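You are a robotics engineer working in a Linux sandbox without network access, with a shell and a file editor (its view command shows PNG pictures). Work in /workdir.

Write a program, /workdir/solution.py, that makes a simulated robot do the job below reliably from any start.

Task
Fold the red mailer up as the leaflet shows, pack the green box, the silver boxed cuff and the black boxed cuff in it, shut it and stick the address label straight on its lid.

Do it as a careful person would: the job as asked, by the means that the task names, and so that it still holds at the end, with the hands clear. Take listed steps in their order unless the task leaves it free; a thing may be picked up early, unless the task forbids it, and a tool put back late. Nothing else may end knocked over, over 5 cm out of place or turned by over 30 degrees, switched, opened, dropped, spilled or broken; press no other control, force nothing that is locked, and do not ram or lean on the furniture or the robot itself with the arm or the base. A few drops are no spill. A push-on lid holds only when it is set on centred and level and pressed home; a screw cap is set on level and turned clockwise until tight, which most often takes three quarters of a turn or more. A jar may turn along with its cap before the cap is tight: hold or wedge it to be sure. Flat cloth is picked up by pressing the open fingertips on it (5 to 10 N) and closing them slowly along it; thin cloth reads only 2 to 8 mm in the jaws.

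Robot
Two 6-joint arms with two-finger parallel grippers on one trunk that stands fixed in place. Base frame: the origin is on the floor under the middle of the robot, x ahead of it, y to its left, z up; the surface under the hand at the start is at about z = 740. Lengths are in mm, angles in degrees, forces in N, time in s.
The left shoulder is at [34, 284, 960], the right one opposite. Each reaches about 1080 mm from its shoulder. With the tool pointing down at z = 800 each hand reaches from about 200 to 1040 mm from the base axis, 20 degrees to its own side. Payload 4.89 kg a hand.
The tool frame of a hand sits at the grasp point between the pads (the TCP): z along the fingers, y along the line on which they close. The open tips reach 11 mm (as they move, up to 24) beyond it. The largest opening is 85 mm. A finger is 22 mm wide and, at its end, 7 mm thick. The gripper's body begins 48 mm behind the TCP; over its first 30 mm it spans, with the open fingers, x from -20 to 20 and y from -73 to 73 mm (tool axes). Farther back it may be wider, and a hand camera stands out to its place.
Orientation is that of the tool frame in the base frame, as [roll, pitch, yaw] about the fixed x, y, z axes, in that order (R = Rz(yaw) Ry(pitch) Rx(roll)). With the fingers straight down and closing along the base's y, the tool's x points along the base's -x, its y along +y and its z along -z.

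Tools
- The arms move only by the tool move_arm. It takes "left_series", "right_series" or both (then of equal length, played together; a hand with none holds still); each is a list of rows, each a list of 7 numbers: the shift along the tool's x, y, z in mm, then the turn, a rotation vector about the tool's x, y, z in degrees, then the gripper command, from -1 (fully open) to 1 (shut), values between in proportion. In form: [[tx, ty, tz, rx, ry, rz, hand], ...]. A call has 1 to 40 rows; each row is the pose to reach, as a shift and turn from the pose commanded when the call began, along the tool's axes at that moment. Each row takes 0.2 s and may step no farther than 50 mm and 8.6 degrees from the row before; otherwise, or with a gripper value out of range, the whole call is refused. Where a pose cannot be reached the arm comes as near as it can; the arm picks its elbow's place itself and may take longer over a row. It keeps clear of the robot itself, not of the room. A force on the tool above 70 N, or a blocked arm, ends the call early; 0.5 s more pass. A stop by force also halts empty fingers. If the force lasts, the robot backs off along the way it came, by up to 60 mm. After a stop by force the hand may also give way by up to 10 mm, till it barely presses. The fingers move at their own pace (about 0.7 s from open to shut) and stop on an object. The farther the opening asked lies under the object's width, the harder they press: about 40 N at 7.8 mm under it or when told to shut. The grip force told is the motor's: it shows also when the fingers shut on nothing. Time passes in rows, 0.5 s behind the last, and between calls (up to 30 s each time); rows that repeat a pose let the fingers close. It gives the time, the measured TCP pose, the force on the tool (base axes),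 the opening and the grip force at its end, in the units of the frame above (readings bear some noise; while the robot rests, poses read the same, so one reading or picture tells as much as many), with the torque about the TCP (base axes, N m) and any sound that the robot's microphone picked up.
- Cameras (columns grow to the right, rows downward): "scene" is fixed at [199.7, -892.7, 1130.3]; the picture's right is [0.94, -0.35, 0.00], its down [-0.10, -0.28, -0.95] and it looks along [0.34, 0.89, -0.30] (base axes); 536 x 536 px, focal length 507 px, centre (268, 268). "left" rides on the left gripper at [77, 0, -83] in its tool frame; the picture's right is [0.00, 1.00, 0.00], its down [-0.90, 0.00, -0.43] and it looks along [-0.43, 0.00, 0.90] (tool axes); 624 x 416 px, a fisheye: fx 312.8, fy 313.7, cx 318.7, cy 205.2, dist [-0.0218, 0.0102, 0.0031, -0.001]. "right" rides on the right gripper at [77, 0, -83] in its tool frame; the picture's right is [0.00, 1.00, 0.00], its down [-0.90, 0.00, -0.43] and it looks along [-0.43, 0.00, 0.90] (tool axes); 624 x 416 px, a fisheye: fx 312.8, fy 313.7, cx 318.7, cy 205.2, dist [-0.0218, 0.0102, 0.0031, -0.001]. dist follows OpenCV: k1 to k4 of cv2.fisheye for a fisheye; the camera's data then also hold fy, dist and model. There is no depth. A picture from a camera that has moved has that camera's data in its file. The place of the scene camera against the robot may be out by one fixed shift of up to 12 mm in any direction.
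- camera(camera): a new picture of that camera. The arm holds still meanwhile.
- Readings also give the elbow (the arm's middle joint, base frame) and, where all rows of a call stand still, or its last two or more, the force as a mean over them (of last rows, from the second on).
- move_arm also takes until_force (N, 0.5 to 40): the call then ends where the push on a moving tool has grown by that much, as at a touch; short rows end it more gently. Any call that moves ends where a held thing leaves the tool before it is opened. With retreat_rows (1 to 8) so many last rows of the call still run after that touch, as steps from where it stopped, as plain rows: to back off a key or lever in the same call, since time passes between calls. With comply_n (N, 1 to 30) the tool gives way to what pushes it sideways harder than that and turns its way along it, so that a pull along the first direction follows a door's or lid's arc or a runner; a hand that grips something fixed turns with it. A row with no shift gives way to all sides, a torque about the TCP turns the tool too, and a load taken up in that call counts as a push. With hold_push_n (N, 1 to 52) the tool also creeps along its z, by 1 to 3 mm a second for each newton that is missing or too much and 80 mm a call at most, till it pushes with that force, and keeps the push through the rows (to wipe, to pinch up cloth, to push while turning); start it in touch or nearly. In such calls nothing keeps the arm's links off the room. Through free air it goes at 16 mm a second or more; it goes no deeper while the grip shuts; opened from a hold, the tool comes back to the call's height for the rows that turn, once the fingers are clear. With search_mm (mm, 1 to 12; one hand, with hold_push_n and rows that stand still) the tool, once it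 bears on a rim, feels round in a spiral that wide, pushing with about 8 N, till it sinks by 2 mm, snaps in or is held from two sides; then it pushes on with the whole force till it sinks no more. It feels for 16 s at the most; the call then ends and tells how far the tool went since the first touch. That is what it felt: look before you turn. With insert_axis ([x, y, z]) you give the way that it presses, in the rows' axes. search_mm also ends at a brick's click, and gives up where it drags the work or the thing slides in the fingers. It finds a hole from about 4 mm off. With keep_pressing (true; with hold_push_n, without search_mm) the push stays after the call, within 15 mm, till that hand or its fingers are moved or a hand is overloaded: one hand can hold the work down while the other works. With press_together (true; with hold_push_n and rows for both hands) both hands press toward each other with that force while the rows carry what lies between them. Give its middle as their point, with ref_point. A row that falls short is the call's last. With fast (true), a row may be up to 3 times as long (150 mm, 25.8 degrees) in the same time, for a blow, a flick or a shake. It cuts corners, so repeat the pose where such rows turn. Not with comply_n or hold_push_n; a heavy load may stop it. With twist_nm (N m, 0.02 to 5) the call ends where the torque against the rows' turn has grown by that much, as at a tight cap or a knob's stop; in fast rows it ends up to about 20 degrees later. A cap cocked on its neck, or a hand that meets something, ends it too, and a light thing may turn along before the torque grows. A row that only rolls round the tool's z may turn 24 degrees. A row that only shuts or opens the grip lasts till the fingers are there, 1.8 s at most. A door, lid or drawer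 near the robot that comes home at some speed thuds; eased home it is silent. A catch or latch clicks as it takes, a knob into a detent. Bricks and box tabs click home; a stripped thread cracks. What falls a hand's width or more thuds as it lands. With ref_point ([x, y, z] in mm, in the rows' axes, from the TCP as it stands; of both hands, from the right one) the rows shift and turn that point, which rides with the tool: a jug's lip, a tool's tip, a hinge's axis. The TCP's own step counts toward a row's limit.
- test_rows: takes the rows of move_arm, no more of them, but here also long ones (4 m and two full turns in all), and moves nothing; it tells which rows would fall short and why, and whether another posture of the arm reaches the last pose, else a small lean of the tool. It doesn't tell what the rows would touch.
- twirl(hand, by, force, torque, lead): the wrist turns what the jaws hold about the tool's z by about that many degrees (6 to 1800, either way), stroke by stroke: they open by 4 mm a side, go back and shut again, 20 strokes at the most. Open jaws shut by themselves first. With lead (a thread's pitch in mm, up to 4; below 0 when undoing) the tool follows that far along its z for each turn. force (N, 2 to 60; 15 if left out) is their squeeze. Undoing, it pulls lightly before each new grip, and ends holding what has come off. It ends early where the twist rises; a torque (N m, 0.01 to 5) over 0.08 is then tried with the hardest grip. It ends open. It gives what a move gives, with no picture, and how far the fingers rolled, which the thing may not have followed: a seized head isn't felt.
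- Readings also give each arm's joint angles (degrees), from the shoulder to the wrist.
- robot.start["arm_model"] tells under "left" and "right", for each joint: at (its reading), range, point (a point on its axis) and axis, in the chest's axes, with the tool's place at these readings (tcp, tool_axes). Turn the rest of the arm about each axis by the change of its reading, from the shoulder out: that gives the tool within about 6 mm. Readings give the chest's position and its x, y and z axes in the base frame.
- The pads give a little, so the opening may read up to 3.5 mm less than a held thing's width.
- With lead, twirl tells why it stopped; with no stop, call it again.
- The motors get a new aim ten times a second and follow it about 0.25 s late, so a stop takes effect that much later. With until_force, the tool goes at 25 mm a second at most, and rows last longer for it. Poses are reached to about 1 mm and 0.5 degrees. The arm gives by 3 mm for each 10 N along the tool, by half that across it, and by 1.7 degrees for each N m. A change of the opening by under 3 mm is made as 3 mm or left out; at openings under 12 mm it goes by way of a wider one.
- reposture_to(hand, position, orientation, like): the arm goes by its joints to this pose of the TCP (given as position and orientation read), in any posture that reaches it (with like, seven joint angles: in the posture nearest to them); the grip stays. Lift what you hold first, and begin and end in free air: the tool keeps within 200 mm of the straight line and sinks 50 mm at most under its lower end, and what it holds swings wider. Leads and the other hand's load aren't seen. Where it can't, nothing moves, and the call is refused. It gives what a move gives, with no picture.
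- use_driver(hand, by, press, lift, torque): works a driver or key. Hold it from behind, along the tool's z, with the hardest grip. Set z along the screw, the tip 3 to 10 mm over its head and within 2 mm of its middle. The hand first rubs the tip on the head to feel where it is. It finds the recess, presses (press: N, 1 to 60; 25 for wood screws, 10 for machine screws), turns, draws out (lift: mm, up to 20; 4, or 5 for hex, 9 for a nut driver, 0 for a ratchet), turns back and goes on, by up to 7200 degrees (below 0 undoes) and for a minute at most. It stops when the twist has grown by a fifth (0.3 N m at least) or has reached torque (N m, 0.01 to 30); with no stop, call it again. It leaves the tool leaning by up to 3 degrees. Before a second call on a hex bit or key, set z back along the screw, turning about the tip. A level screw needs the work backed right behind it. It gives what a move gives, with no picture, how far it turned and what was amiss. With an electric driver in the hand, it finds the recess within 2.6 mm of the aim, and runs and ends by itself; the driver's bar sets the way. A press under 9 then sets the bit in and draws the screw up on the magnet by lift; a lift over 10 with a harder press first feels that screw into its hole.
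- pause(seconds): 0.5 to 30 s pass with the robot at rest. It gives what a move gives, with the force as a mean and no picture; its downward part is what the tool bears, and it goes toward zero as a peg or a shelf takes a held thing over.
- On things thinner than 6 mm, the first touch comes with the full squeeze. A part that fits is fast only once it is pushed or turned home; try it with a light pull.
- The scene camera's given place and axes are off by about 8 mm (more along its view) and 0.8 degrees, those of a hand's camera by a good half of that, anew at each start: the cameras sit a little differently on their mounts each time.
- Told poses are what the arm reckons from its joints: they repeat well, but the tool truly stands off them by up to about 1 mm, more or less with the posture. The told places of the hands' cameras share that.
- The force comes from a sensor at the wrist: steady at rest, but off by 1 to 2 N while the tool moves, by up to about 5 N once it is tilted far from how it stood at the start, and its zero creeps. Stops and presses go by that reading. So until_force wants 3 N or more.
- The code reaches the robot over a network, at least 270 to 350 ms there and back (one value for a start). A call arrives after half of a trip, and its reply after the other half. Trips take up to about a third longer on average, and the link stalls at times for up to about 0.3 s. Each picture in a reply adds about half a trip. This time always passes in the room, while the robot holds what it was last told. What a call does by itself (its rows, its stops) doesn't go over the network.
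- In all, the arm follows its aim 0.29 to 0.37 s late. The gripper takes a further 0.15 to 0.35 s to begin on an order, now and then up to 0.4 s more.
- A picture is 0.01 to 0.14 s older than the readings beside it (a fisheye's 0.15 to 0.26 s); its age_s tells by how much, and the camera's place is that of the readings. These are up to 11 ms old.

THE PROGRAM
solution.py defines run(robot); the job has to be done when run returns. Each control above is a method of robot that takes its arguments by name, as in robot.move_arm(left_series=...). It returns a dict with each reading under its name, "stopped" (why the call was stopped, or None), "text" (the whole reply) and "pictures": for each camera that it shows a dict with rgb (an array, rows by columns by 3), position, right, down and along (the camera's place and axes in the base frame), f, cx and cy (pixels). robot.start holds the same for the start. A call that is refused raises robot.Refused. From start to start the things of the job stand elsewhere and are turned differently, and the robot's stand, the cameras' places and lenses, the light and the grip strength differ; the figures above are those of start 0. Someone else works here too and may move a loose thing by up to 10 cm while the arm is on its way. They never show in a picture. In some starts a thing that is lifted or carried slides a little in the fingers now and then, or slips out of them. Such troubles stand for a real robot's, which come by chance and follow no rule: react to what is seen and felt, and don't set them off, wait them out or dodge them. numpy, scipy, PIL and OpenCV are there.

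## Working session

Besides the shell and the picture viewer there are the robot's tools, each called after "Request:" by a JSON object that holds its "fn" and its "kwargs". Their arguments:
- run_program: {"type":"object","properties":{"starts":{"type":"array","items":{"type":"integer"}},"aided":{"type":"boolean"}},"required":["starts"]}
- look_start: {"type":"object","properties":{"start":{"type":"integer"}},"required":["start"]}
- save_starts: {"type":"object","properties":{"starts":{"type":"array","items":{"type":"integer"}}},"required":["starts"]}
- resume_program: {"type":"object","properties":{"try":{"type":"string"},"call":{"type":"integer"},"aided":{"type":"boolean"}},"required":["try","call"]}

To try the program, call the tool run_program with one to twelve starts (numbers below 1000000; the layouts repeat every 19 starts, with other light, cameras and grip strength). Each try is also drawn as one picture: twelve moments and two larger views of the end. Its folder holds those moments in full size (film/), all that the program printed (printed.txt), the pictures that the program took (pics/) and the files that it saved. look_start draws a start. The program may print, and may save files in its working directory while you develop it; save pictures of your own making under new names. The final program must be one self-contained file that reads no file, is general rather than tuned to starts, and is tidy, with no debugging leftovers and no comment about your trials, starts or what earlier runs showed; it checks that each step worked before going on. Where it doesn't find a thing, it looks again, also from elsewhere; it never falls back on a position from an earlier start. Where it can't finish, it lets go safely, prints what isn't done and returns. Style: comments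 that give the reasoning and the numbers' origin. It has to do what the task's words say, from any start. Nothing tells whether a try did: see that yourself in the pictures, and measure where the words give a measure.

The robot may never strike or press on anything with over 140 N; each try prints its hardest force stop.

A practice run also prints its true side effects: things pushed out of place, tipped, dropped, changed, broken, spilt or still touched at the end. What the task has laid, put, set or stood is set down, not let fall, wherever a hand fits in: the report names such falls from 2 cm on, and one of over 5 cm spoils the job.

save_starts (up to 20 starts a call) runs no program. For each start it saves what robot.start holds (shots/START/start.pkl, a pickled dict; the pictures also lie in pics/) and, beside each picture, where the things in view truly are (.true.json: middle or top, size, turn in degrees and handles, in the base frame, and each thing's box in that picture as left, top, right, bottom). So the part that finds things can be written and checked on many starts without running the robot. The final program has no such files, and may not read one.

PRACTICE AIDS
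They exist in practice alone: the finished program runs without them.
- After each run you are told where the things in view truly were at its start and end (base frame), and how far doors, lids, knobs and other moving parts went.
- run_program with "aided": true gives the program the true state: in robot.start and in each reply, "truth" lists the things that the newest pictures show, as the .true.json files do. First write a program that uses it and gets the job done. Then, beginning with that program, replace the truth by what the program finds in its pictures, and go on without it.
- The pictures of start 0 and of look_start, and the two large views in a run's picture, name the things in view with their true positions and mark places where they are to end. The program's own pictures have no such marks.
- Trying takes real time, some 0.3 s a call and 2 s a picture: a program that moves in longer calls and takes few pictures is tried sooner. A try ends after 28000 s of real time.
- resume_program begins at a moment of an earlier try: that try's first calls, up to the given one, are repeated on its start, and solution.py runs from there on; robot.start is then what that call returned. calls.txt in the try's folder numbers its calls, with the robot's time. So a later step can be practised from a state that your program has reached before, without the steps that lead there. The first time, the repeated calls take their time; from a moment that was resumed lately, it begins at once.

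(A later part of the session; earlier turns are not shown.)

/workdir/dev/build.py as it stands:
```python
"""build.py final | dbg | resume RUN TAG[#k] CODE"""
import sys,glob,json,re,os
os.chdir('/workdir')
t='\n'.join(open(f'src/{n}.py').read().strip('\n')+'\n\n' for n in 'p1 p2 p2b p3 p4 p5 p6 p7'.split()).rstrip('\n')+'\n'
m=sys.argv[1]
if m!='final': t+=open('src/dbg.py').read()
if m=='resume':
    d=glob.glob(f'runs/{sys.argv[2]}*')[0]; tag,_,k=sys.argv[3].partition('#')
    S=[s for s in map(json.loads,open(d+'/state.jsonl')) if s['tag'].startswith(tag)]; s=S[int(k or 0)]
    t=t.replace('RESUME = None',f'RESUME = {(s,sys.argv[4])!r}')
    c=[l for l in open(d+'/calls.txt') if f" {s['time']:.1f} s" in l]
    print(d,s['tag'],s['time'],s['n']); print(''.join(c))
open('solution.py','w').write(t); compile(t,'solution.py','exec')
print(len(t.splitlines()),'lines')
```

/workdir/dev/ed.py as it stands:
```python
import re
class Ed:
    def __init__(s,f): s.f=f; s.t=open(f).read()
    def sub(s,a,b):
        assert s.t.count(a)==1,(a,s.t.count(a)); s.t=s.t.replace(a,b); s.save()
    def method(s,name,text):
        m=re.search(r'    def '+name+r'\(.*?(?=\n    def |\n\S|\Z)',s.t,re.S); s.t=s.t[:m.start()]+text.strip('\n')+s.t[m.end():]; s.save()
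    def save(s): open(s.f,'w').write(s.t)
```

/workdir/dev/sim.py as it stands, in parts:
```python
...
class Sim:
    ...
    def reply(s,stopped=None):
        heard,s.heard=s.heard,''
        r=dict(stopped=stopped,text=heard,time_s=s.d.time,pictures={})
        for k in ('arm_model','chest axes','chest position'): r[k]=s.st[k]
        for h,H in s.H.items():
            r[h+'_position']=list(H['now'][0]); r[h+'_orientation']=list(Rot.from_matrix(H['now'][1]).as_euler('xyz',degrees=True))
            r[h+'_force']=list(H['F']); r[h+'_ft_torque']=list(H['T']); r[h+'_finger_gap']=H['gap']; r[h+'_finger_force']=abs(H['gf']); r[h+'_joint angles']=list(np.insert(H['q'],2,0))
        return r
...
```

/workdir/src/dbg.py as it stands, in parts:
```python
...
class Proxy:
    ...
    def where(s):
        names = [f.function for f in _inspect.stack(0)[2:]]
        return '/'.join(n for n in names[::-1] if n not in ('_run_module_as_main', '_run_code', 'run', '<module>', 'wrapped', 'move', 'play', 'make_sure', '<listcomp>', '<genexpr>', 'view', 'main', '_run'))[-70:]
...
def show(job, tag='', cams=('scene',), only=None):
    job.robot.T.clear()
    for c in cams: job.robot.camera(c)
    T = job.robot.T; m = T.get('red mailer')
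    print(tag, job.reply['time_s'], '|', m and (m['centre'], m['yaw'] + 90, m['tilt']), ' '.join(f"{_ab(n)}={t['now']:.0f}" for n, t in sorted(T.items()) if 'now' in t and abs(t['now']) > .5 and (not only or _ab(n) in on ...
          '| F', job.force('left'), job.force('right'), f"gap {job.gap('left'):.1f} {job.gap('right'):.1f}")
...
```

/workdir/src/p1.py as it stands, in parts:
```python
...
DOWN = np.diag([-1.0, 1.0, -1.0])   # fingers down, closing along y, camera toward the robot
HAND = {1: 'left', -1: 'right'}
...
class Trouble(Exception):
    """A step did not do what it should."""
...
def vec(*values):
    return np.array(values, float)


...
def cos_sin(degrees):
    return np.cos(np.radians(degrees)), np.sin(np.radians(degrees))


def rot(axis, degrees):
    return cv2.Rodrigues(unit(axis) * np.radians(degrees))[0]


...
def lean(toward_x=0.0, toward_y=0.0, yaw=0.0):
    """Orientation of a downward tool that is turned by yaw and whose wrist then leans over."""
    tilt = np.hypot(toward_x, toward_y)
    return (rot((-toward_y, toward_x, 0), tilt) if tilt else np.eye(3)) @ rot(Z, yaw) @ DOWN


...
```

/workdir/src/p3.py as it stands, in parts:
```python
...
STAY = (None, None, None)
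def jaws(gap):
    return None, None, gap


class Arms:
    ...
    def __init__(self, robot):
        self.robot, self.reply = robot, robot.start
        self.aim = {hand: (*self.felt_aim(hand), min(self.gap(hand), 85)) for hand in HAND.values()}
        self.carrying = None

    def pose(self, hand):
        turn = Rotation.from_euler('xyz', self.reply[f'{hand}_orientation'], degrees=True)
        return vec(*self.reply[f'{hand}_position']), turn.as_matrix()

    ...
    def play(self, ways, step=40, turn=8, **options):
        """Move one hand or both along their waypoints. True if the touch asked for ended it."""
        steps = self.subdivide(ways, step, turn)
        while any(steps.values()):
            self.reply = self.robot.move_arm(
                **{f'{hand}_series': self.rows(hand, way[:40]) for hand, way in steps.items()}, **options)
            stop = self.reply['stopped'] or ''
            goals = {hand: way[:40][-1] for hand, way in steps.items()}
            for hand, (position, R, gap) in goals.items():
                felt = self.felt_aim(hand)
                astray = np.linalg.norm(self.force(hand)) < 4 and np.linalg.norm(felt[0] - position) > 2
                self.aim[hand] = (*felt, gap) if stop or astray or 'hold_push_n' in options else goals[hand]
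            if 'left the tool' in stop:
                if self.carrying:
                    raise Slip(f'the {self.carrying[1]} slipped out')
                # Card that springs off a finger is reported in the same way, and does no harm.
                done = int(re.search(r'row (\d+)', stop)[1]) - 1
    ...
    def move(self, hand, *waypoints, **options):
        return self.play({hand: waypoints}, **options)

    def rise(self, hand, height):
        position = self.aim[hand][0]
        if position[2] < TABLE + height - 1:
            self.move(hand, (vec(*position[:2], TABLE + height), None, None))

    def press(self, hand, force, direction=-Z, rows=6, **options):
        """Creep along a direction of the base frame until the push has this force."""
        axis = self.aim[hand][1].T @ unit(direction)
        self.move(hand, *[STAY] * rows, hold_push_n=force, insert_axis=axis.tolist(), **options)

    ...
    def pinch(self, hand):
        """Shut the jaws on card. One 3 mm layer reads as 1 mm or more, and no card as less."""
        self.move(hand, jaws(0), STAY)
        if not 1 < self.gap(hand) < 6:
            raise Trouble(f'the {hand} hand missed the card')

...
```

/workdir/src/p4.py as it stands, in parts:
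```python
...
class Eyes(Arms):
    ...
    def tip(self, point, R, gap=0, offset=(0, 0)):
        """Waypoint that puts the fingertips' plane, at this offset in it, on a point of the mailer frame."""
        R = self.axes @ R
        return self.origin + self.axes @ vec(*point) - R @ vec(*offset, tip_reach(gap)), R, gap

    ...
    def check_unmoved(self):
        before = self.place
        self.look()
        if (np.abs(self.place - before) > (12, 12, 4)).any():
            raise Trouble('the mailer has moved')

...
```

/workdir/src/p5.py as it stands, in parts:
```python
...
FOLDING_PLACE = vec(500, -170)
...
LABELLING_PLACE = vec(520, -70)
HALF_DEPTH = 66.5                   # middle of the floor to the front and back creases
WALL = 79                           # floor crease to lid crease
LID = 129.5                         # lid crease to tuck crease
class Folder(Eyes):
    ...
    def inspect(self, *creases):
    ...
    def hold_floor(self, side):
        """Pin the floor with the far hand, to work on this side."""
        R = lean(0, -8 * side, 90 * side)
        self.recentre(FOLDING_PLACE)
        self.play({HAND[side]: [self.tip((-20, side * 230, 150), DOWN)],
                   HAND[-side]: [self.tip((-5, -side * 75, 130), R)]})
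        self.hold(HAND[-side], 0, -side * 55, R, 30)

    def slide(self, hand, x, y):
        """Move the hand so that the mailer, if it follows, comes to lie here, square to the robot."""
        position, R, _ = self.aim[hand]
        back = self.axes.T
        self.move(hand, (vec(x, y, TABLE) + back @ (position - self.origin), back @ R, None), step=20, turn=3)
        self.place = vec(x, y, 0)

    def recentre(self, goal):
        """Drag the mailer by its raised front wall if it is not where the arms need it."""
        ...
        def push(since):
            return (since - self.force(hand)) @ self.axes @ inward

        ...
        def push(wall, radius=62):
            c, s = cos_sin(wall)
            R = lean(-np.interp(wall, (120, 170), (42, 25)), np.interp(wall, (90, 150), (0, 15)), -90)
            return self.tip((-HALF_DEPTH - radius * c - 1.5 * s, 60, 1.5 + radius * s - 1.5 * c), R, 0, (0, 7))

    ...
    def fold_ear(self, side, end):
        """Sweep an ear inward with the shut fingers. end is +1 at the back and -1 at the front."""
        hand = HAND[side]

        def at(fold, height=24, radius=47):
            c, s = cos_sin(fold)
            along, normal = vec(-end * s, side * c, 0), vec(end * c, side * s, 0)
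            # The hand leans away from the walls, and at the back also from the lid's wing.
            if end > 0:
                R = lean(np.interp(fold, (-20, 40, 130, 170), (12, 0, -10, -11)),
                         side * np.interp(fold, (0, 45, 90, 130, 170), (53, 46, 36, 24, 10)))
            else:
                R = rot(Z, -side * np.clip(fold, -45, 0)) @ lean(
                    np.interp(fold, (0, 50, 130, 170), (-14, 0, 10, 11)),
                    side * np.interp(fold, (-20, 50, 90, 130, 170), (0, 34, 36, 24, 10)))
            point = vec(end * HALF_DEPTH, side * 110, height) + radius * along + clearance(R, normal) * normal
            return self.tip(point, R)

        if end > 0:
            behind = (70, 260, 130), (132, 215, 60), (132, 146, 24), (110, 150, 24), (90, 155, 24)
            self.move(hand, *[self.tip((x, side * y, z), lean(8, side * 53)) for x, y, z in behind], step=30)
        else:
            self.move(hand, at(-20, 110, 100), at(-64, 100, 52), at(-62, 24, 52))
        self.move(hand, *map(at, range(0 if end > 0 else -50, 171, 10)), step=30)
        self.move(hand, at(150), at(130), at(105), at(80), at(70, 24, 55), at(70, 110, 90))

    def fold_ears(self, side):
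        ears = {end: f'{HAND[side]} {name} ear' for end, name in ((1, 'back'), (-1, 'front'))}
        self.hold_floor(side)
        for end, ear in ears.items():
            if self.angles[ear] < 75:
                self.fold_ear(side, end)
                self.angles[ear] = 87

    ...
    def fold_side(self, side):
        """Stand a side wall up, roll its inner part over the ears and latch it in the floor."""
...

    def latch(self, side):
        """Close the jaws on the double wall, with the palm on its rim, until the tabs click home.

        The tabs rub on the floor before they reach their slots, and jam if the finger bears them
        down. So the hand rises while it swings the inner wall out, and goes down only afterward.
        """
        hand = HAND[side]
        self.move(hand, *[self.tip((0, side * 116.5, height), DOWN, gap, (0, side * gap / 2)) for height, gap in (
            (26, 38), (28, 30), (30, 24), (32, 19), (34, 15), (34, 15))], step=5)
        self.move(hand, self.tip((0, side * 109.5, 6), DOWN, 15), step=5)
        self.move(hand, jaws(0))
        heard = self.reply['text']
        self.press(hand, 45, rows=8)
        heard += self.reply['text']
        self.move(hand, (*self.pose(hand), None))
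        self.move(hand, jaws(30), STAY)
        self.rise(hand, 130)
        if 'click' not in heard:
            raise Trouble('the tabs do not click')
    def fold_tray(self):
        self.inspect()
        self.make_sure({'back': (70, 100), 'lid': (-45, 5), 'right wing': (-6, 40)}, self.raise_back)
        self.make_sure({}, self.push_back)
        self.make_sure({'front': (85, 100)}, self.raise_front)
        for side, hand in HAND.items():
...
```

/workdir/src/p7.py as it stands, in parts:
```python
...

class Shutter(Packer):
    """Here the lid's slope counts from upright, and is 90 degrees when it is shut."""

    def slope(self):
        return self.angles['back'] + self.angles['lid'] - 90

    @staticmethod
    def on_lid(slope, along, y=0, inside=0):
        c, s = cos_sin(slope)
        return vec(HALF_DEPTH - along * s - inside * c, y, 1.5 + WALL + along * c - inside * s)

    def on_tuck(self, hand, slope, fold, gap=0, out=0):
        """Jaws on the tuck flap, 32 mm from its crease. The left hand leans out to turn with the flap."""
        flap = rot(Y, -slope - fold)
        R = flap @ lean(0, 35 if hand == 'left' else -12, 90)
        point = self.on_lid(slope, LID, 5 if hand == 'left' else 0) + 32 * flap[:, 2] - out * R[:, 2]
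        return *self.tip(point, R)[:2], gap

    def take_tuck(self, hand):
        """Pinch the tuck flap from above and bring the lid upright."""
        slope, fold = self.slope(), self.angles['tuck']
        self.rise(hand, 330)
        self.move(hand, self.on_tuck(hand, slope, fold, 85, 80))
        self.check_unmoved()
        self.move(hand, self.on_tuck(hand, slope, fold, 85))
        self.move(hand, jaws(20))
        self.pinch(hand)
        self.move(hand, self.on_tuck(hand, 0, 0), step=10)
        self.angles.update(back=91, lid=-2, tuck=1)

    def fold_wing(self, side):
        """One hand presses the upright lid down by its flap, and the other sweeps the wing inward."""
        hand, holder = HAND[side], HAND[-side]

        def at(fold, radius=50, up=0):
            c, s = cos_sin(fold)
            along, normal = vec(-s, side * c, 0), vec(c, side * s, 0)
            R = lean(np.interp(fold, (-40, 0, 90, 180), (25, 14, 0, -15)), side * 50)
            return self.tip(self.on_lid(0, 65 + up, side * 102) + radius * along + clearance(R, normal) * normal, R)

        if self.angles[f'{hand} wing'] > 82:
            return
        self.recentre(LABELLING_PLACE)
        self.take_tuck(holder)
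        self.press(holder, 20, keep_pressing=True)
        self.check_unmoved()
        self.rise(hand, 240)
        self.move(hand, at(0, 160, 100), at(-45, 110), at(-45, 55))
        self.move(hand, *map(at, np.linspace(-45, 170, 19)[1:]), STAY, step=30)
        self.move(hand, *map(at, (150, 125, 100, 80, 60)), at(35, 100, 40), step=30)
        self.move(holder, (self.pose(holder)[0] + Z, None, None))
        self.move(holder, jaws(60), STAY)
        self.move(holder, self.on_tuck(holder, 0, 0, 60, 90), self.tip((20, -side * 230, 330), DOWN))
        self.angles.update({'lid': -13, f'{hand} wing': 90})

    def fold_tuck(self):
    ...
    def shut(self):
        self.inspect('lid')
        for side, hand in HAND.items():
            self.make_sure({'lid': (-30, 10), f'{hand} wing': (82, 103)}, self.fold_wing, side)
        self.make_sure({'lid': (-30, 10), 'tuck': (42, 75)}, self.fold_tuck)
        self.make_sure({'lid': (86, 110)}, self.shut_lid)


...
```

```bash
cd /workdir && c() { sed -e 's#_*run_module_as_main/##; s#_run_code/##; s#fold_tray/##; s#stopped in row#row#; s#fold_side/latch##' | cut -c1-150; }; grep -c CLICK runs/077_start*/log.txt; grep CLICK runs/077_start6/log.txt | c; for s in 1 2 3 4 5 6 7 8; do grep -B1 "== fold_side -1" runs/077_start$s/log.txt | head -1 | sed 's/.*seen:/seen/'; done; grep -B7 -m1 "== latch" runs/077_start8/log.txt | c; grep -B12 '!! raise_front' runs/077_start7/log.txt | c;  grep -B14 '!! raise_back' runs/077_start3/log.txt | c
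```

```text
runs/077_start1/log.txt:2
runs/077_start2/log.txt:2
runs/077_start3/log.txt:2
runs/077_start4/log.txt:2
runs/077_start5/log.txt:2
runs/077_start6/log.txt:1
runs/077_start7/log.txt:2
runs/077_start8/log.txt:0
  t=569.0  r n=1 p=[ 503.6 -284.6  774.3] F=[3.  0.2 2.3] gap=9.2   CLICK 
seen f=92 b=84 l=-16 | true: lbe=86 lfe=85 l=-18 rbe=82 rfe=85 rlw=1
seen f=92 b=84 l=-16 | true: lbe=84 lfe=87 rbe=85 rfe=86 rlw=2
seen f=93 b=85 l=-17 | true: lbe=85 lfe=86 rbe=82 rfe=86 rlw=1
seen f=92 b=84 l=-16 | true: lbe=86 lfe=86 lwt=1 l=-17 rbe=86 rfe=85 rlw=2
seen f=92 b=83 l=-16 | true: lbe=86 lfe=86 lwt=1 rbe=83 rfe=85 rlw=1
seen f=92 b=84 l=-17 | true: lbe=86 lfe=86 rbe=83 rfe=86 rlw=1
seen f=92 b=83 l=-15 | true: lbe=86 lfe=87 rbe=86 rfe=86 rlw=1
seen f=92 b=81 l=-17 | true: lbe=86 lfe=85 lwt=1 rbe=82 rfe=85 rlw=3
  t=491.0 fold_side/lift_edge r n=7 p=[ 500.9 -432.4  782.7] F=[ 0.2 -0.4 -0.1] gap=78.3    
  t=494.3 fold_side r n=9 p=[ 503.  -248.9  881. ] F=[ 0.1 -3.4  1.3] gap=45.6    
  t=496.9 fold_side r n=8 p=[ 500.9 -398.8  910. ] F=[ 0.6  0.1 -0.6] gap=78.3    
  t=499.2 fold_side r n=7 p=[ 501.5 -353.3  838.6] F=[ 0.4 -1.1 -0.7] gap=66.3    
  t=500.5 fold_side r n=2 p=[ 502.4 -295.1  836.5] F=[ 0.8 -2.7  1. ] gap=67.2    
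  t=502.4 fold_side r n=1 p=[ 502.8 -278.4  835.7] F=[ 1.6 -2.6  1.5] gap=65.7    
  t=504.8 fold_side r n=8 p=[ 503.3 -268.6  811.8] F=[0.5 0.7 6.2] gap=38.1    
== latch -1 t=504.8 call=292
  t=246.5 raise_front/rise r n=2 p=[ 394.5 -196.   801.5] F=[-0.1 -0.2 -0.8] gap=0.0    
  t=248.3 raise_front/hold r n=4 p=[ 533.  -219.2  824.2] F=[-0.1  0.   0.2] gap=0.0    
  t=249.7 raise_front/hold r n=2 p=[ 533.2 -219.2  780. ] F=[-0.2  0.2 -0.1] gap=0.0    
  t=251.5 raise_front/hold r n=1 p=[ 532.3 -218.9  768.1] F=[ 0.5 -0.5  1.5] gap=0.0 {'until_force': 5} row 1 (right hand): the force on the tool chan
  t=253.7 raise_front/hold/press r n=6 p=[ 532.5 -218.9  767.1] F=[-6.6 -2.2 36. ] gap=0.0 {'hold_push_n': 35, 'keep_pressing': True}   
LOOK t=253.7 place=[ 500.1 -170.9   -0.3] err=[ 0.1  1.1 -0.3] tilt=0 agree=0.79 seen:  | true: bw=82 lfe=17 l=-28 rbe=-34 rlw=1
  t=258.5 raise_front l n=11 p=[380.9 -53.2 780.5] F=[ 1.9 -0.2  1. ] gap=16.3    
  t=260.5 raise_front/pinch l n=2 p=[381.2 -54.7 780.3] F=[ 1.4 -4.5  1.7] gap=3.2    
  t=267.7 raise_front l n=31 p=[412.  -21.7 789.7] F=[ 5.6 -7.8  4.5] gap=3.2    
  t=271.2 raise_front l n=4 p=[389.9  32.6 828.6] F=[ 1.7 -3.8  1.4] gap=50.4    
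  t=280.2 raise_front l n=40 p=[ 431.4 -108.8  815.4] F=[-2.6 -2.   4. ] gap=0.0    
  t=281.9 raise_front l n=3 p=[ 444.1 -107.9  810.9] F=[-1.4 -0.9  3.8] gap=0.0  row 3 (right hand): the force on the tool passed   
!! raise_front(): row 3 (right hand): the force on the tool passed its limit at 70 N (the readings are from after the stop); the commanded pose is now
  t=114.9 raise_back/lift_edge r n=2 p=[ 633.2 -131.7  756.5] F=[ 0.  -0.5  0.1] gap=78.4    
  t=116.1 raise_back/lift_edge r n=1 p=[ 632.9 -131.   756.6] F=[-0.2 -1.5  0.6] gap=78.4    
  t=117.3 raise_back/lift_edge r n=1 p=[ 632.9 -130.8  756.2] F=[-0.1 -3.5  1.5] gap=78.8    
  t=118.5 raise_back/lift_edge r n=1 p=[ 633.  -130.5  756.3] F=[-0.5 -5.8  0.5] gap=79.1    
  t=120.1 raise_back/lift_edge r n=3 p=[ 637.5 -111.1  802.9] F=[-2.1 -6.6  4.5] gap=80.1    
  t=123.4 raise_back/lift_edge r n=7 p=[ 629.6 -148.1  781.6] F=[ 0.4 -0.5  2.2] gap=78.4    
  t=124.8 raise_back/rise l n=2 p=[664.8  22.9 798.8] F=[ 0.2  0.1 -0.5] gap=0.0    
  t=127.5 raise_back/hold l n=8 p=[390.8  81.2 821.5] F=[ 2.4  0.4 -0.3] gap=0.0    
  t=128.9 raise_back/hold l n=2 p=[391.3  77.2 780.3] F=[1.5 0.  0.2] gap=0.0    
  t=130.7 raise_back/hold l n=1 p=[391.7  77.7 769.1] F=[ 2.2 -0.3  0.9] gap=0.0 {'until_force': 5} row 1 (left hand): the force on the tool changed  
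  t=132.9 raise_back/hold/press l n=6 p=[391.6  77.6 768.4] F=[-1.   2.  29.9] gap=0.0 {'hold_push_n': 30, 'keep_pressing': True}   
LOOK t=132.9 place=[438.2  45.  -11.5] err=[-0.8 -0.   0.5] tilt=0 agree=0.64 seen:  | true: rlw=17
  t=138.6 raise_back r n=10 p=[ 626.8 -102.7  780.3] F=[-1.4 -2.7  1.5] gap=15.7    
  t=144.8 raise_back/pinch r n=2 p=[ 626.6 -101.4  781.4] F=[-1.5  2.9  7. ] gap=8.0    
!! raise_back(): the right hand missed the card
```

```bash
cd /workdir && cat > /tmp/c.py <<'EOF'
side=-1; hand='right'
def astride(y, height, tilt, gap): return job.tip((0, side * y, height), lean(0, side * tilt), gap, (0, side * gap / 2))
o=('row','rwt','riw','rbe','rfe','fw','bw')
C=('scene','right','left')
show(job,'start',C,o)
for height, tilt, gap in ((62, 25, 58), (58, 12, 52), (52, 4, 46), (46, 0, 38),(26,0,38),(30,0,24)):
    job.move(hand, astride(116,height,tilt,gap)); show(job,f'{height} {tilt} {gap}',C,o)
EOF
python dev/build.py resume 077_start8 'fold_side -1' "$(cat /tmp/c.py)"; grep -E " (502.4) s" runs/077_start8/calls.txt; grep -E " (271.2|280.2) s" runs/077_start7/calls.txt
```

```text
runs/077_start8 fold_side -1 452.2 261
258 452.2 s move_arm

1686 lines
291 502.4 s move_arm
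170 271.2 s move_arm
171 280.2 s move_arm
```

Request:
{"fn": "resume_program", "kwargs": {"try": "077_start8", "call": 291, "aided": true}}

```text
start 8: the program ran to its end; ended at 525 s after 28 calls; force stops 0; side effects: po mailer is still touched; po mailer right side is still touched; po mailer right inner is still touched; picture: runs/078_start8/film.png
truly, at the start (base frame, mm): red mailer middle [398.0, 69.0, 741.0], turned -110.0 degrees; green box middle [373.0, 382.0, 751.0], turned 106.0 degrees; red mailer inside top [401.0, 67.0, 743.0], turned -110.0 degrees; boxed cuff middle [654.0, -167.0, 774.0], turned -14.0 degrees; boxed cuff middle [561.0, -337.0, 774.0], turned 150.0 degrees; address label middle [583.0, 359.0, 815.0], turned -103.0 degrees; label feeder middle [616.0, 352.0, 777.0], turned -103.0 degrees; red mailer left inner wall middle [478.0, 293.0, 741.0], turned to 0.0 degrees (shut 90.0, open 0.0); red mailer right lid wing middle [551.0, -127.0, 741.0], turned to 0.0 degrees (shut 90.0, open 0.0); red mailer left wall top middle [464.0, 253.0, 741.0], turned to 0.0 degrees (shut 90.0, open 0.0); red mailer left back ear middle [544.0, 165.0, 741.0], turned to 0.0 degrees (shut 90.0, open 0.0); red mailer left outer wall middle [449.0, 213.0, 741.0], turned to -0.0 degrees (shut 90.0, open 0.0); red mailer tuck flap middle [690.0, -37.0, 741.0], turned to -0.0 degrees (shut 90.0, open 0.0); red mailer lid middle [596.0, -3.0, 741.0], turned to -0.0 degrees (shut 90.0, open 0.0); red mailer right back ear middle [448.0, -99.0, 741.0], turned to 0.0 degrees (shut 90.0, open 0.0); red mailer left lid wing middle [640.0, 121.0, 741.0], turned to 0.0 degrees (shut 90.0, open 0.0)
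truly, at the end (base frame, mm): red mailer middle [504.0, -174.0, 741.0], turned -91.0 degrees; green box middle [373.0, 382.0, 751.0], turned 106.0 degrees; red mailer inside top [508.0, -174.0, 743.0], turned -91.0 degrees; boxed cuff middle [686.0, -630.0, 774.0], turned 0.0 degrees; boxed cuff middle [540.0, -631.0, 774.0], turned -180.0 degrees; address label middle [583.0, 359.0, 815.0], turned -103.0 degrees; red mailer right inner wall middle [503.0, -270.0, 788.0], turned to 112.6 degrees (shut 90.0, open 0.0); red mailer right outer wall middle [503.0, -287.0, 781.0], turned to 89.6 degrees (shut 90.0, open 0.0); red mailer right wall top middle [503.0, -285.0, 823.0], turned to 49.8 degrees (shut 90.0, open 0.0); red mailer right front ear middle [465.0, -283.0, 781.0], turned to 89.6 degrees (shut 90.0, open 0.0); red mailer left front ear middle [467.0, -60.0, 781.0], turned to 84.7 degrees (shut 90.0, open 0.0); red mailer left back ear middle [548.0, -62.0, 784.0], turned to 85.7 degrees (shut 90.0, open 0.0); red mailer front wall middle [436.0, -173.0, 781.0], turned to 87.9 degrees (shut 90.0, open 0.0); red mailer back wall middle [577.0, -174.0, 781.0], turned to 81.2 degrees (shut 90.0, open 0.0); red mailer left outer wall middle [506.0, -21.0, 742.0], turned to 0.0 degrees (shut 90.0, open 0.0); red mailer left wall top middle [506.0, 22.0, 742.0], turned to 0.6 degrees (shut 90.0, open 0.0)
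truly, parts that move: red mailer left inner wall turns from 90 (shut) to 0 (open) degrees: 0 at the start, 0 to 0 on the way, -0 at the end; red mailer right lid wing turns from 90 (shut) to 0 (open) degrees: 0 at the start, -12.5 to 79 on the way, 3.3 at the end; red mailer left wall top turns from 90 (shut) to 0 (open) degrees: 0 at the start, 0 to 0.6 on the way, 0.6 at the end; red mailer left back ear turns from 90 (shut) to 0 (open) degrees: 0 at the start, -38.3 to 164.8 on the way, 85.7 at the end; red mailer left outer wall turns from 90 (shut) to 0 (open) degrees: -0 at the start, -0 to 0.3 on the way, 0 at the end; red mailer tuck flap turns from 90 (shut) to 0 (open) degrees: -0 at the start, -0 to 1.4 on the way, 1.4 at the end; red mailer lid turns from 90 (shut) to 0 (open) degrees: -0 at the start, -59.6 to 0.1 on the way, -17.5 at the end; red mailer right back ear turns from 90 (shut) to 0 (open) degrees: 0 at the start, -77.9 to 157.7 on the way, 89.4 at the end
start 502.4 | ([504.0, -172.0, 741.0], -1.0, 0) bw=78 fw=88 rbe=93 rfe=90 riw=22 row=90 rwt=42 | F [-5.1  3.2 28.5] [ 1.6 -2.6  1.5] gap 0.0 65.7
62 25 58 505.9 | ([504.0, -172.0, 741.0], -1.0, 0) bw=78 fw=88 rbe=96 rfe=90 riw=23 row=90 rwt=62 | F [-5.2  3.4 28.8] [ 0.1 -1.8  2.4] gap 0.0 58.8
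58 12 52 508.7 | ([504.0, -172.0, 741.0], -1.0, 0) bw=79 fw=88 rbe=96 rfe=90 riw=49 row=90 rwt=59 | F [-5.   3.2 28.6] [ 0.9 -1.3  4. ] gap 0.0 52.8
52 4 46 511.9 | ([504.0, -172.0, 741.0], -1.0, 0) bw=79 fw=88 rbe=92 rfe=90 riw=73 row=89 rwt=54 | F [-5.6  2.7 29.1] [1.3 0.1 3. ] gap 0.0 46.5
46 0 38 515.1 | ([504.0, -172.0, 741.0], -1.0, 0) bw=79 fw=88 rbe=89 rfe=90 riw=91 row=89 rwt=49 | F [-5.1  3.4 28.9] [ 1.4 -0.3  3.8] gap 0.0 39.9
26 0 38 519.4 | ([504.0, -172.0, 741.0], -1.0, 0) bw=80 fw=88 rfe=90 riw=105 row=89 rwt=47 | F [-4.7  3.  28.8] [ 0.4 -0.5  6.4] gap 0.0 39.3
30 0 24 522.7 | ([504.0, -174.0, 741.0], -1.0, 0) bw=81 fw=88 rfe=90 riw=113 row=90 rwt=50 | F [-4.4  1.3 28.7] [-0.9  4.5  0.3] gap 0.0 27.6
end 522.7 calls 28
```

```bash
cd /workdir && python - <<'EOF'
import sys,re; sys.path.insert(0,'dev')
from ed import Ed
e=Ed('src/p7.py')
a=e.t.index('    def slope(self):'); b=e.t.index('    def fold_wing(')
e.t=e.t[:a]+e.t[b:]
e.sub('''class Shutter(Packer):
    """Here the lid's slope counts from upright, and is 90 degrees when it is shut."""

''','''class Shutter(Packer):
''')
e.sub('''        self.recentre(LABELLING_PLACE)
        self.take_tuck(holder)
        self.press(holder, 20, keep_pressing=True)
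        self.check_unmoved()
''','''        self.recentre(LABELLING_PLACE)
        self.hold_lid(-side)
''')
e.sub('''        self.move(holder, (self.pose(holder)[0] + Z, None, None))
        self.move(holder, jaws(60), STAY)
        self.move(holder, self.on_tuck(holder, 0, 0, 60, 90), self.tip((20, -side * 230, 330), DOWN))
        self.angles.update({'lid': -13, f'{hand} wing': 90})
''','''        self.release_lid(-side)
        self.angles[f'{hand} wing'] = 90
''')
e.sub("hand, holder = HAND[side], HAND[-side]","hand = HAND[side]")
e=Ed('src/p5.py')
e.sub('''    def slide(self, hand, x, y):''','''    def slope(self):
        """The lid's slope from upright; it is 90 degrees when the lid is shut."""
        return self.angles['back'] + self.angles['lid'] - 90

    def on_lid(self, slope, along, y=0, inside=0):
        (c, s), (cw, sw) = cos_sin(slope), cos_sin(self.angles['back'])
        return vec(HALF_DEPTH + WALL * cw - along * s - inside * c, y, 1.5 + WALL * sw + along * c - inside * s)

    def on_tuck(self, hand, slope, fold, gap=0, out=0):
        """Jaws on the tuck flap, 32 mm from its crease. The left hand leans out to turn with the flap."""
        flap = rot(Y, -slope - fold)
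        R = flap @ lean(0, 35 if hand == 'left' else -12, 90)
        point = self.on_lid(slope, LID, 5 if hand == 'left' else 0) + 32 * flap[:, 2] - out * R[:, 2]
        return *self.tip(point, R)[:2], gap

    def take_tuck(self, hand):
        """Pinch the tuck flap from above and bring the lid upright."""
        slope, fold = self.slope(), self.angles['tuck']
        self.rise(hand, 330)
        self.move(hand, self.on_tuck(hand, slope, fold, 85, 80))
        self.check_unmoved()
        self.move(hand, self.on_tuck(hand, slope, fold, 85))
        self.move(hand, jaws(20))
        self.pinch(hand)
        self.angles.update(back=90, lid=-1, tuck=1)
        self.move(hand, self.on_tuck(hand, 0, 0), step=10)

    def hold_lid(self, side):
        """Pin the mailer by pressing down on its upright lid, which also holds the back wall upright."""
        self.take_tuck(HAND[side])
        self.press(HAND[side], 20, keep_pressing=True)
        self.check_unmoved()

    def release_lid(self, side):
        hand = HAND[side]
        self.move(hand, (self.pose(hand)[0] + Z, None, None))
        self.move(hand, jaws(60), STAY)
        self.move(hand, self.on_tuck(hand, 0, 0, 60, 90), self.tip((20, side * 230, 330), DOWN))
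        self.angles['lid'] = -13

    def slide(self, hand, x, y):''')
e.sub('''        self.hold_floor(side)
        if self.angles[f'{hand} outer'] < 20:''','''        self.recentre(FOLDING_PLACE)
        self.move(hand, self.tip((-20, side * 230, 150), DOWN))
        self.hold_lid(-side)
        if self.angles[f'{hand} outer'] < 20:''')
e.method('latch','''
    def latch(self, side):
        """Close the jaws on the double wall with the palm on its rim, then press the tabs home.

        The tabs rub on the floor before they reach their slots, and jam if the finger bears them
        down. So the hand rises while it swings the inner wall out, and goes down only afterward.
        """
        hand, clicks = HAND[side], self.clicks
        self.move(hand, *[self.tip((0, side * 116.5, height), DOWN, gap, (0, side * gap / 2)) for height, gap in (
            (26, 38), (28, 30), (30, 24), (32, 19), (34, 15), (34, 15))], step=5)
        if self.gap(hand) > 24:
            raise Trouble('the inner wall does not go in')
        self.move(hand, self.tip((0, side * 109.5, 6), DOWN, 15), step=5)
        self.move(hand, jaws(0))
        self.press(hand, 30)
        self.move(hand, (*self.pose(hand), None))
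        # With the jaws open the pads take none of the push.
        self.move(hand, jaws(24), STAY)
        self.press(hand, 48, rows=8)
        self.rise(hand, 130)
        self.release_lid(-side)
        if self.clicks == clicks:
            raise Trouble('the tabs do not click')
''')
e=Ed('src/p3.py')
e.sub("        self.carrying = None\n\n    def pose","        self.carrying = None\n        self.clicks = 0\n\n    def pose")
e.sub("            stop = self.reply['stopped'] or ''\n","            stop = self.reply['stopped'] or ''\n            self.clicks += 'click' in self.reply['text']\n")
EOF
cat > /tmp/c.py <<'EOF'
_m=job.move
def mv(hand,*a,**k):
    r=_m(hand,*a,**k)
    w=job.robot.where()
    if 'latch' in _inspect.stack(0)[1].function or 'hold_push_n' in k or _inspect.stack(0)[1].function=='fold_side': show(job,f'{hand[0]} {job.clicks}',('scene','right'),('row','rwt','riw','low','lwt','liw','bw','l','fw'))
    return r
job.move=mv
for side in (-1,1):
    job.fold_side(side); job.inspect('lid','back')
EOF
python dev/build.py resume 077_start8 'fold_side -1' "$(cat /tmp/c.py)"
```

```text
runs/077_start8 fold_side -1 452.2 261
258 452.2 s move_arm

1700 lines
```

Request:
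{"fn": "resume_program", "kwargs": {"try": "077_start8", "call": 261, "aided": true}}

```text
start 8: the program ran to its end; ended at 652 s after 161 calls; force stops 0; side effects: none; picture: runs/079_start8/film.png
truly, at the start (base frame, mm): red mailer middle [398.0, 69.0, 741.0], turned -110.0 degrees; green box middle [373.0, 382.0, 751.0], turned 106.0 degrees; red mailer inside top [401.0, 67.0, 743.0], turned -110.0 degrees; boxed cuff middle [654.0, -167.0, 774.0], turned -14.0 degrees; boxed cuff middle [561.0, -337.0, 774.0], turned 150.0 degrees; address label middle [583.0, 359.0, 815.0], turned -103.0 degrees; label feeder middle [616.0, 352.0, 777.0], turned -103.0 degrees; red mailer left inner wall middle [478.0, 293.0, 741.0], turned to 0.0 degrees (shut 90.0, open 0.0); red mailer right lid wing middle [551.0, -127.0, 741.0], turned to 0.0 degrees (shut 90.0, open 0.0); red mailer left wall top middle [464.0, 253.0, 741.0], turned to 0.0 degrees (shut 90.0, open 0.0); red mailer left back ear middle [544.0, 165.0, 741.0], turned to 0.0 degrees (shut 90.0, open 0.0); red mailer left outer wall middle [449.0, 213.0, 741.0], turned to -0.0 degrees (shut 90.0, open 0.0); red mailer tuck flap middle [690.0, -37.0, 741.0], turned to -0.0 degrees (shut 90.0, open 0.0); red mailer lid middle [596.0, -3.0, 741.0], turned to -0.0 degrees (shut 90.0, open 0.0); red mailer right back ear middle [448.0, -99.0, 741.0], turned to 0.0 degrees (shut 90.0, open 0.0); red mailer left lid wing middle [640.0, 121.0, 741.0], turned to 0.0 degrees (shut 90.0, open 0.0)
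truly, at the end (base frame, mm): red mailer middle [497.0, -168.0, 741.0], turned -90.0 degrees; green box middle [373.0, 382.0, 751.0], turned 106.0 degrees; red mailer inside top [501.0, -168.0, 743.0], turned -90.0 degrees; boxed cuff middle [686.0, -630.0, 774.0], turned 0.0 degrees; boxed cuff middle [540.0, -631.0, 774.0], turned -180.0 degrees; address label middle [583.0, 359.0, 815.0], turned -103.0 degrees; red mailer left lid wing middle [574.0, -36.0, 885.0], turned to 0.0 degrees (shut 90.0, open 0.0); red mailer right lid wing middle [575.0, -300.0, 885.0], turned to 1.0 degrees (shut 90.0, open 0.0); red mailer left wall top middle [497.0, -58.0, 820.0], turned to 93.3 degrees (shut 90.0, open 0.0); red mailer right wall top middle [498.0, -279.0, 820.0], turned to 93.7 degrees (shut 90.0, open 0.0); red mailer left outer wall middle [496.0, -55.0, 781.0], turned to 89.7 degrees (shut 90.0, open 0.0); red mailer right outer wall middle [498.0, -282.0, 781.0], turned to 89.7 degrees (shut 90.0, open 0.0); red mailer left inner wall middle [497.0, -62.0, 781.0], turned to 86.2 degrees (shut 90.0, open 0.0); red mailer right front ear middle [461.0, -279.0, 780.0], turned to 89.6 degrees (shut 90.0, open 0.0); red mailer right inner wall middle [498.0, -275.0, 781.0], turned to 85.7 degrees (shut 90.0, open 0.0); red mailer tuck flap middle [592.0, -168.0, 984.0], turned to 1.5 degrees (shut 90.0, open 0.0)
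truly, parts that move: red mailer left inner wall turns from 90 (shut) to 0 (open) degrees: 0 at the start, 0 to 107.4 on the way, 86.2 at the end; red mailer right lid wing turns from 90 (shut) to 0 (open) degrees: 0 at the start, -12.5 to 79 on the way, 1 at the end; red mailer left wall top turns from 90 (shut) to 0 (open) degrees: 0 at the start, 0 to 99.2 on the way, 93.3 at the end; red mailer left back ear turns from 90 (shut) to 0 (open) degrees: 0 at the start, -38.3 to 164.8 on the way, 89.6 at the end; red mailer left outer wall turns from 90 (shut) to 0 (open) degrees: -0 at the start, -0 to 90.3 on the way, 89.7 at the end; red mailer tuck flap turns from 90 (shut) to 0 (open) degrees: -0 at the start, -0 to 3.3 on the way, 1.5 at the end; red mailer lid turns from 90 (shut) to 0 (open) degrees: -0 at the start, -59.6 to 0.1 on the way, -11.6 at the end; red mailer right back ear turns from 90 (shut) to 0 (open) degrees: 0 at the start, -77.9 to 157.7 on the way, 89.6 at the end
[502.0, -172.0, 742.0], 0.0, 0) bw=91 fw=88 l=-3 riw=105 row=90 rwt=75 | F [ 1.1 -3.7 19.2] [-5.6 -1.8 26.3] gap 2.7 9.3
r 0 529.2 | ([501.0, -171.0, 742.0], -1.0, 0) bw=91 fw=88 l=-3 riw=102 row=90 rwt=78 | F [ 1.2 -2.  19.9] [5.5 1.1 0.9] gap 2.7 9.3
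r 0 532.3 | ([501.0, -171.0, 741.0], -1.0, 0) bw=91 fw=88 l=-3 riw=101 row=90 rwt=79 | F [ 1.  -2.7 19.8] [ 0.4 -0.5  1.6] gap 2.7 24.3
r 1 535.7 | ([501.0, -171.0, 741.0], -1.0, 0) bw=91 fw=88 l=-3 riw=86 row=90 rwt=95 | F [ 1.  -3.8 20.2] [-11.7  -0.1  46.3] gap 2.7 24.3
l 1 554.4 | ([501.0, -169.0, 741.0], 1.0, 0) lwt=1 row=90 rwt=94 | F [-0.5 -0.8  0.3] [ 0.7 -0.2  0.6] gap 0.0 0.0
r 1 571.0 | ([499.0, -169.0, 741.0], 0.0, 0) lwt=1 l=-3 rwt=94 | F [ 0.2 -0.4  0.1] [ 1.7  0.  20. ] gap 0.0 2.7
l 1 596.2 | ([499.0, -170.0, 741.0], 1.0, 0) bw=91 fw=88 liw=22 low=90 lwt=29 l=-3 | F [0.9 0.6 1.8] [ 1.5 -2.3 19.4] gap 46.5 2.7
l 1 599.7 | ([499.0, -170.0, 742.0], 1.0, 0) liw=9 low=45 lwt=12 l=-3 rwt=94 | F [-0.2 -2.7  0. ] [ 1.2 -3.7 19.5] gap 78.0 2.7
l 1 603.0 | ([499.0, -170.0, 742.0], 1.0, 0) bw=91 fw=88 liw=9 low=70 lwt=13 l=-3 | F [-0.6 -1.9  0.1] [ 1.5 -2.1 19. ] gap 66.3 2.7
l 1 605.4 | ([499.0, -170.0, 741.0], 1.0, 0) bw=91 fw=88 liw=19 low=90 lwt=29 l=-3 | F [ 0.9 -0.1  1.8] [ 1.4 -1.1 19. ] gap 67.2 2.7
l 1 608.0 | ([499.0, -170.0, 741.0], 1.0, 0) bw=91 fw=88 liw=22 low=90 lwt=42 l=-3 | F [0.7 0.2 2.6] [ 1.3 -1.9 19.2] gap 65.7 3.3
l 1 612.5 | ([499.0, -170.0, 741.0], 1.0, 0) bw=91 fw=88 liw=41 low=90 lwt=99 l=-3 | F [-0.2 -3.9  0.8] [ 1.4 -1.9 19.2] gap 38.4 2.7
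l 1 617.1 | ([498.0, -167.0, 744.0], 0.0, 2) bw=91 fw=88 liw=95 low=89 lwt=76 | F [ 0.7 -5.3 -3.1] [ 1.8  6.5 19.8] gap 17.1 3.3
l 1 620.8 | ([498.0, -167.0, 741.0], 0.0, 0) bw=91 fw=88 liw=96 low=89 lwt=76 l=-3 | F [ 0.1 -4.7 16.1] [ 1.6  6.5 19.1] gap 19.2 3.3
l 1 624.4 | ([498.0, -167.0, 741.0], 0.0, 0) bw=91 fw=88 liw=107 low=90 lwt=74 l=-4 | F [-1.6  4.1 13.3] [ 1.4  2.4 20.2] gap 9.3 3.3
l 2 627.5 | ([498.0, -167.0, 741.0], 0.0, 0) bw=91 fw=89 liw=96 low=90 lwt=84 l=-3 | F [-2.4  6.9 30.5] [ 1.7  2.2 19.7] gap 9.6 3.3
l 2 629.6 | ([497.0, -168.0, 742.0], 1.0, 0) bw=91 fw=89 liw=96 low=90 lwt=85 l=-4 | F [ 1.2 -0.6  3.7] [ 1.7  3.1 20. ] gap 9.3 3.3
l 2 633.4 | ([497.0, -168.0, 741.0], 1.0, 0) bw=91 fw=89 liw=95 low=90 lwt=85 l=-4 | F [-0.3 -0.2  2.1] [ 1.8  2.4 19.9] gap 23.7 2.7
l 2 636.8 | ([497.0, -168.0, 741.0], 1.0, 0) bw=91 fw=89 liw=86 low=90 lwt=94 l=-4 | F [-11.4   3.8  48.7] [ 2.2  2.2 21.1] gap 23.7 2.7
end 650.7 calls 161
```

```bash
cd /workdir && wc -l src/*.py && cat src/p1.py
```

```text
  107 src/dbg.py
   92 src/p1.py
  331 src/p2.py
   83 src/p2b.py
  129 src/p3.py
  165 src/p4.py
  396 src/p5.py
  173 src/p6.py
  224 src/p7.py
 1700 total
"""Fold a red mailer, pack it, shut it and label it.

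Units are mm, degrees and N. The "mailer frame" has its origin on the table under the middle of the
mailer's floor, x toward the lid's hinge and y to the left. A side is +1 (left) or -1 (right).
"""
import re

import cv2
import numpy as np
from scipy.spatial.transform import Rotation

TABLE = 740.0                       # height of the table top, from the robot's data sheet
X, Y, Z = np.eye(3)
DOWN = np.diag([-1.0, 1.0, -1.0])   # fingers down, closing along y, camera toward the robot
HAND = {1: 'left', -1: 'right'}
CAMERAS = ('scene', 'left', 'right')

# Outer sizes (length, width, height) of the things to handle.
CUFF = (84, 58, 68)
GREEN = (55, 40, 22)
FEEDER = (118, 120, 75)
LABEL = 100                         # edge of the square label


class Trouble(Exception):
    """A step did not do what it should."""


class Slip(Trouble):
    """A carried thing has left the fingers."""


# ---------------------------------------------------------------------------------------- geometry

def vec(*values):
    return np.array(values, float)


def unit(v):
    return np.asarray(v, float) / np.linalg.norm(v)


def cos_sin(degrees):
    return np.cos(np.radians(degrees)), np.sin(np.radians(degrees))


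def rot(axis, degrees):
    return cv2.Rodrigues(unit(axis) * np.radians(degrees))[0]


def frame(z, y):
    """Tool orientation with the fingers along z, closing as nearly along y as that allows."""
    z = unit(z)
    y = unit(y - z * (y @ z))
    return np.column_stack([np.cross(y, z), y, z])


def lean(toward_x=0.0, toward_y=0.0, yaw=0.0):
    """Orientation of a downward tool that is turned by yaw and whose wrist then leans over."""
    tilt = np.hypot(toward_x, toward_y)
    return (rot((-toward_y, toward_x, 0), tilt) if tilt else np.eye(3)) @ rot(Z, yaw) @ DOWN


def lean_of(R):
    """The three arguments of lean() that give R."""
    up = -R[:, 2]
    toward = up[:2] / max(np.hypot(*up[:2]), 1e-9) * np.degrees(np.arccos(np.clip(up[2], -1, 1)))
    turn = (lean(*toward) @ DOWN).T @ R @ DOWN
    return vec(*toward, np.degrees(np.arctan2(turn[1, 0], turn[0, 0])))


def angle_between(A, B):
    return np.degrees(Rotation.from_matrix(A.T @ B).magnitude())


def blend(A, B, share):
    """Orientation part of the way from A to B. Wide turns go through yaw 0, as the wrist must."""
    if angle_between(A, B) > 60:
        return lean(*((1 - share) * lean_of(A) + share * lean_of(B)))
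    return A @ Rotation.from_rotvec(Rotation.from_matrix(A.T @ B).as_rotvec() * share).as_matrix()


def tip_reach(gap):
    """How far the fingertips stand beyond the TCP: 11 mm open, swinging out on 57.5 mm links."""
    return np.sqrt(57.5 ** 2 - (gap / 2 - 5.7) ** 2) - 33


def clearance(R, normal):
    """Half a card plus half the shut fingertips (22 by 14 mm), measured along the card's normal."""
    return 1.5 + np.abs(R.T @ normal) @ (11, 7, 0)
```

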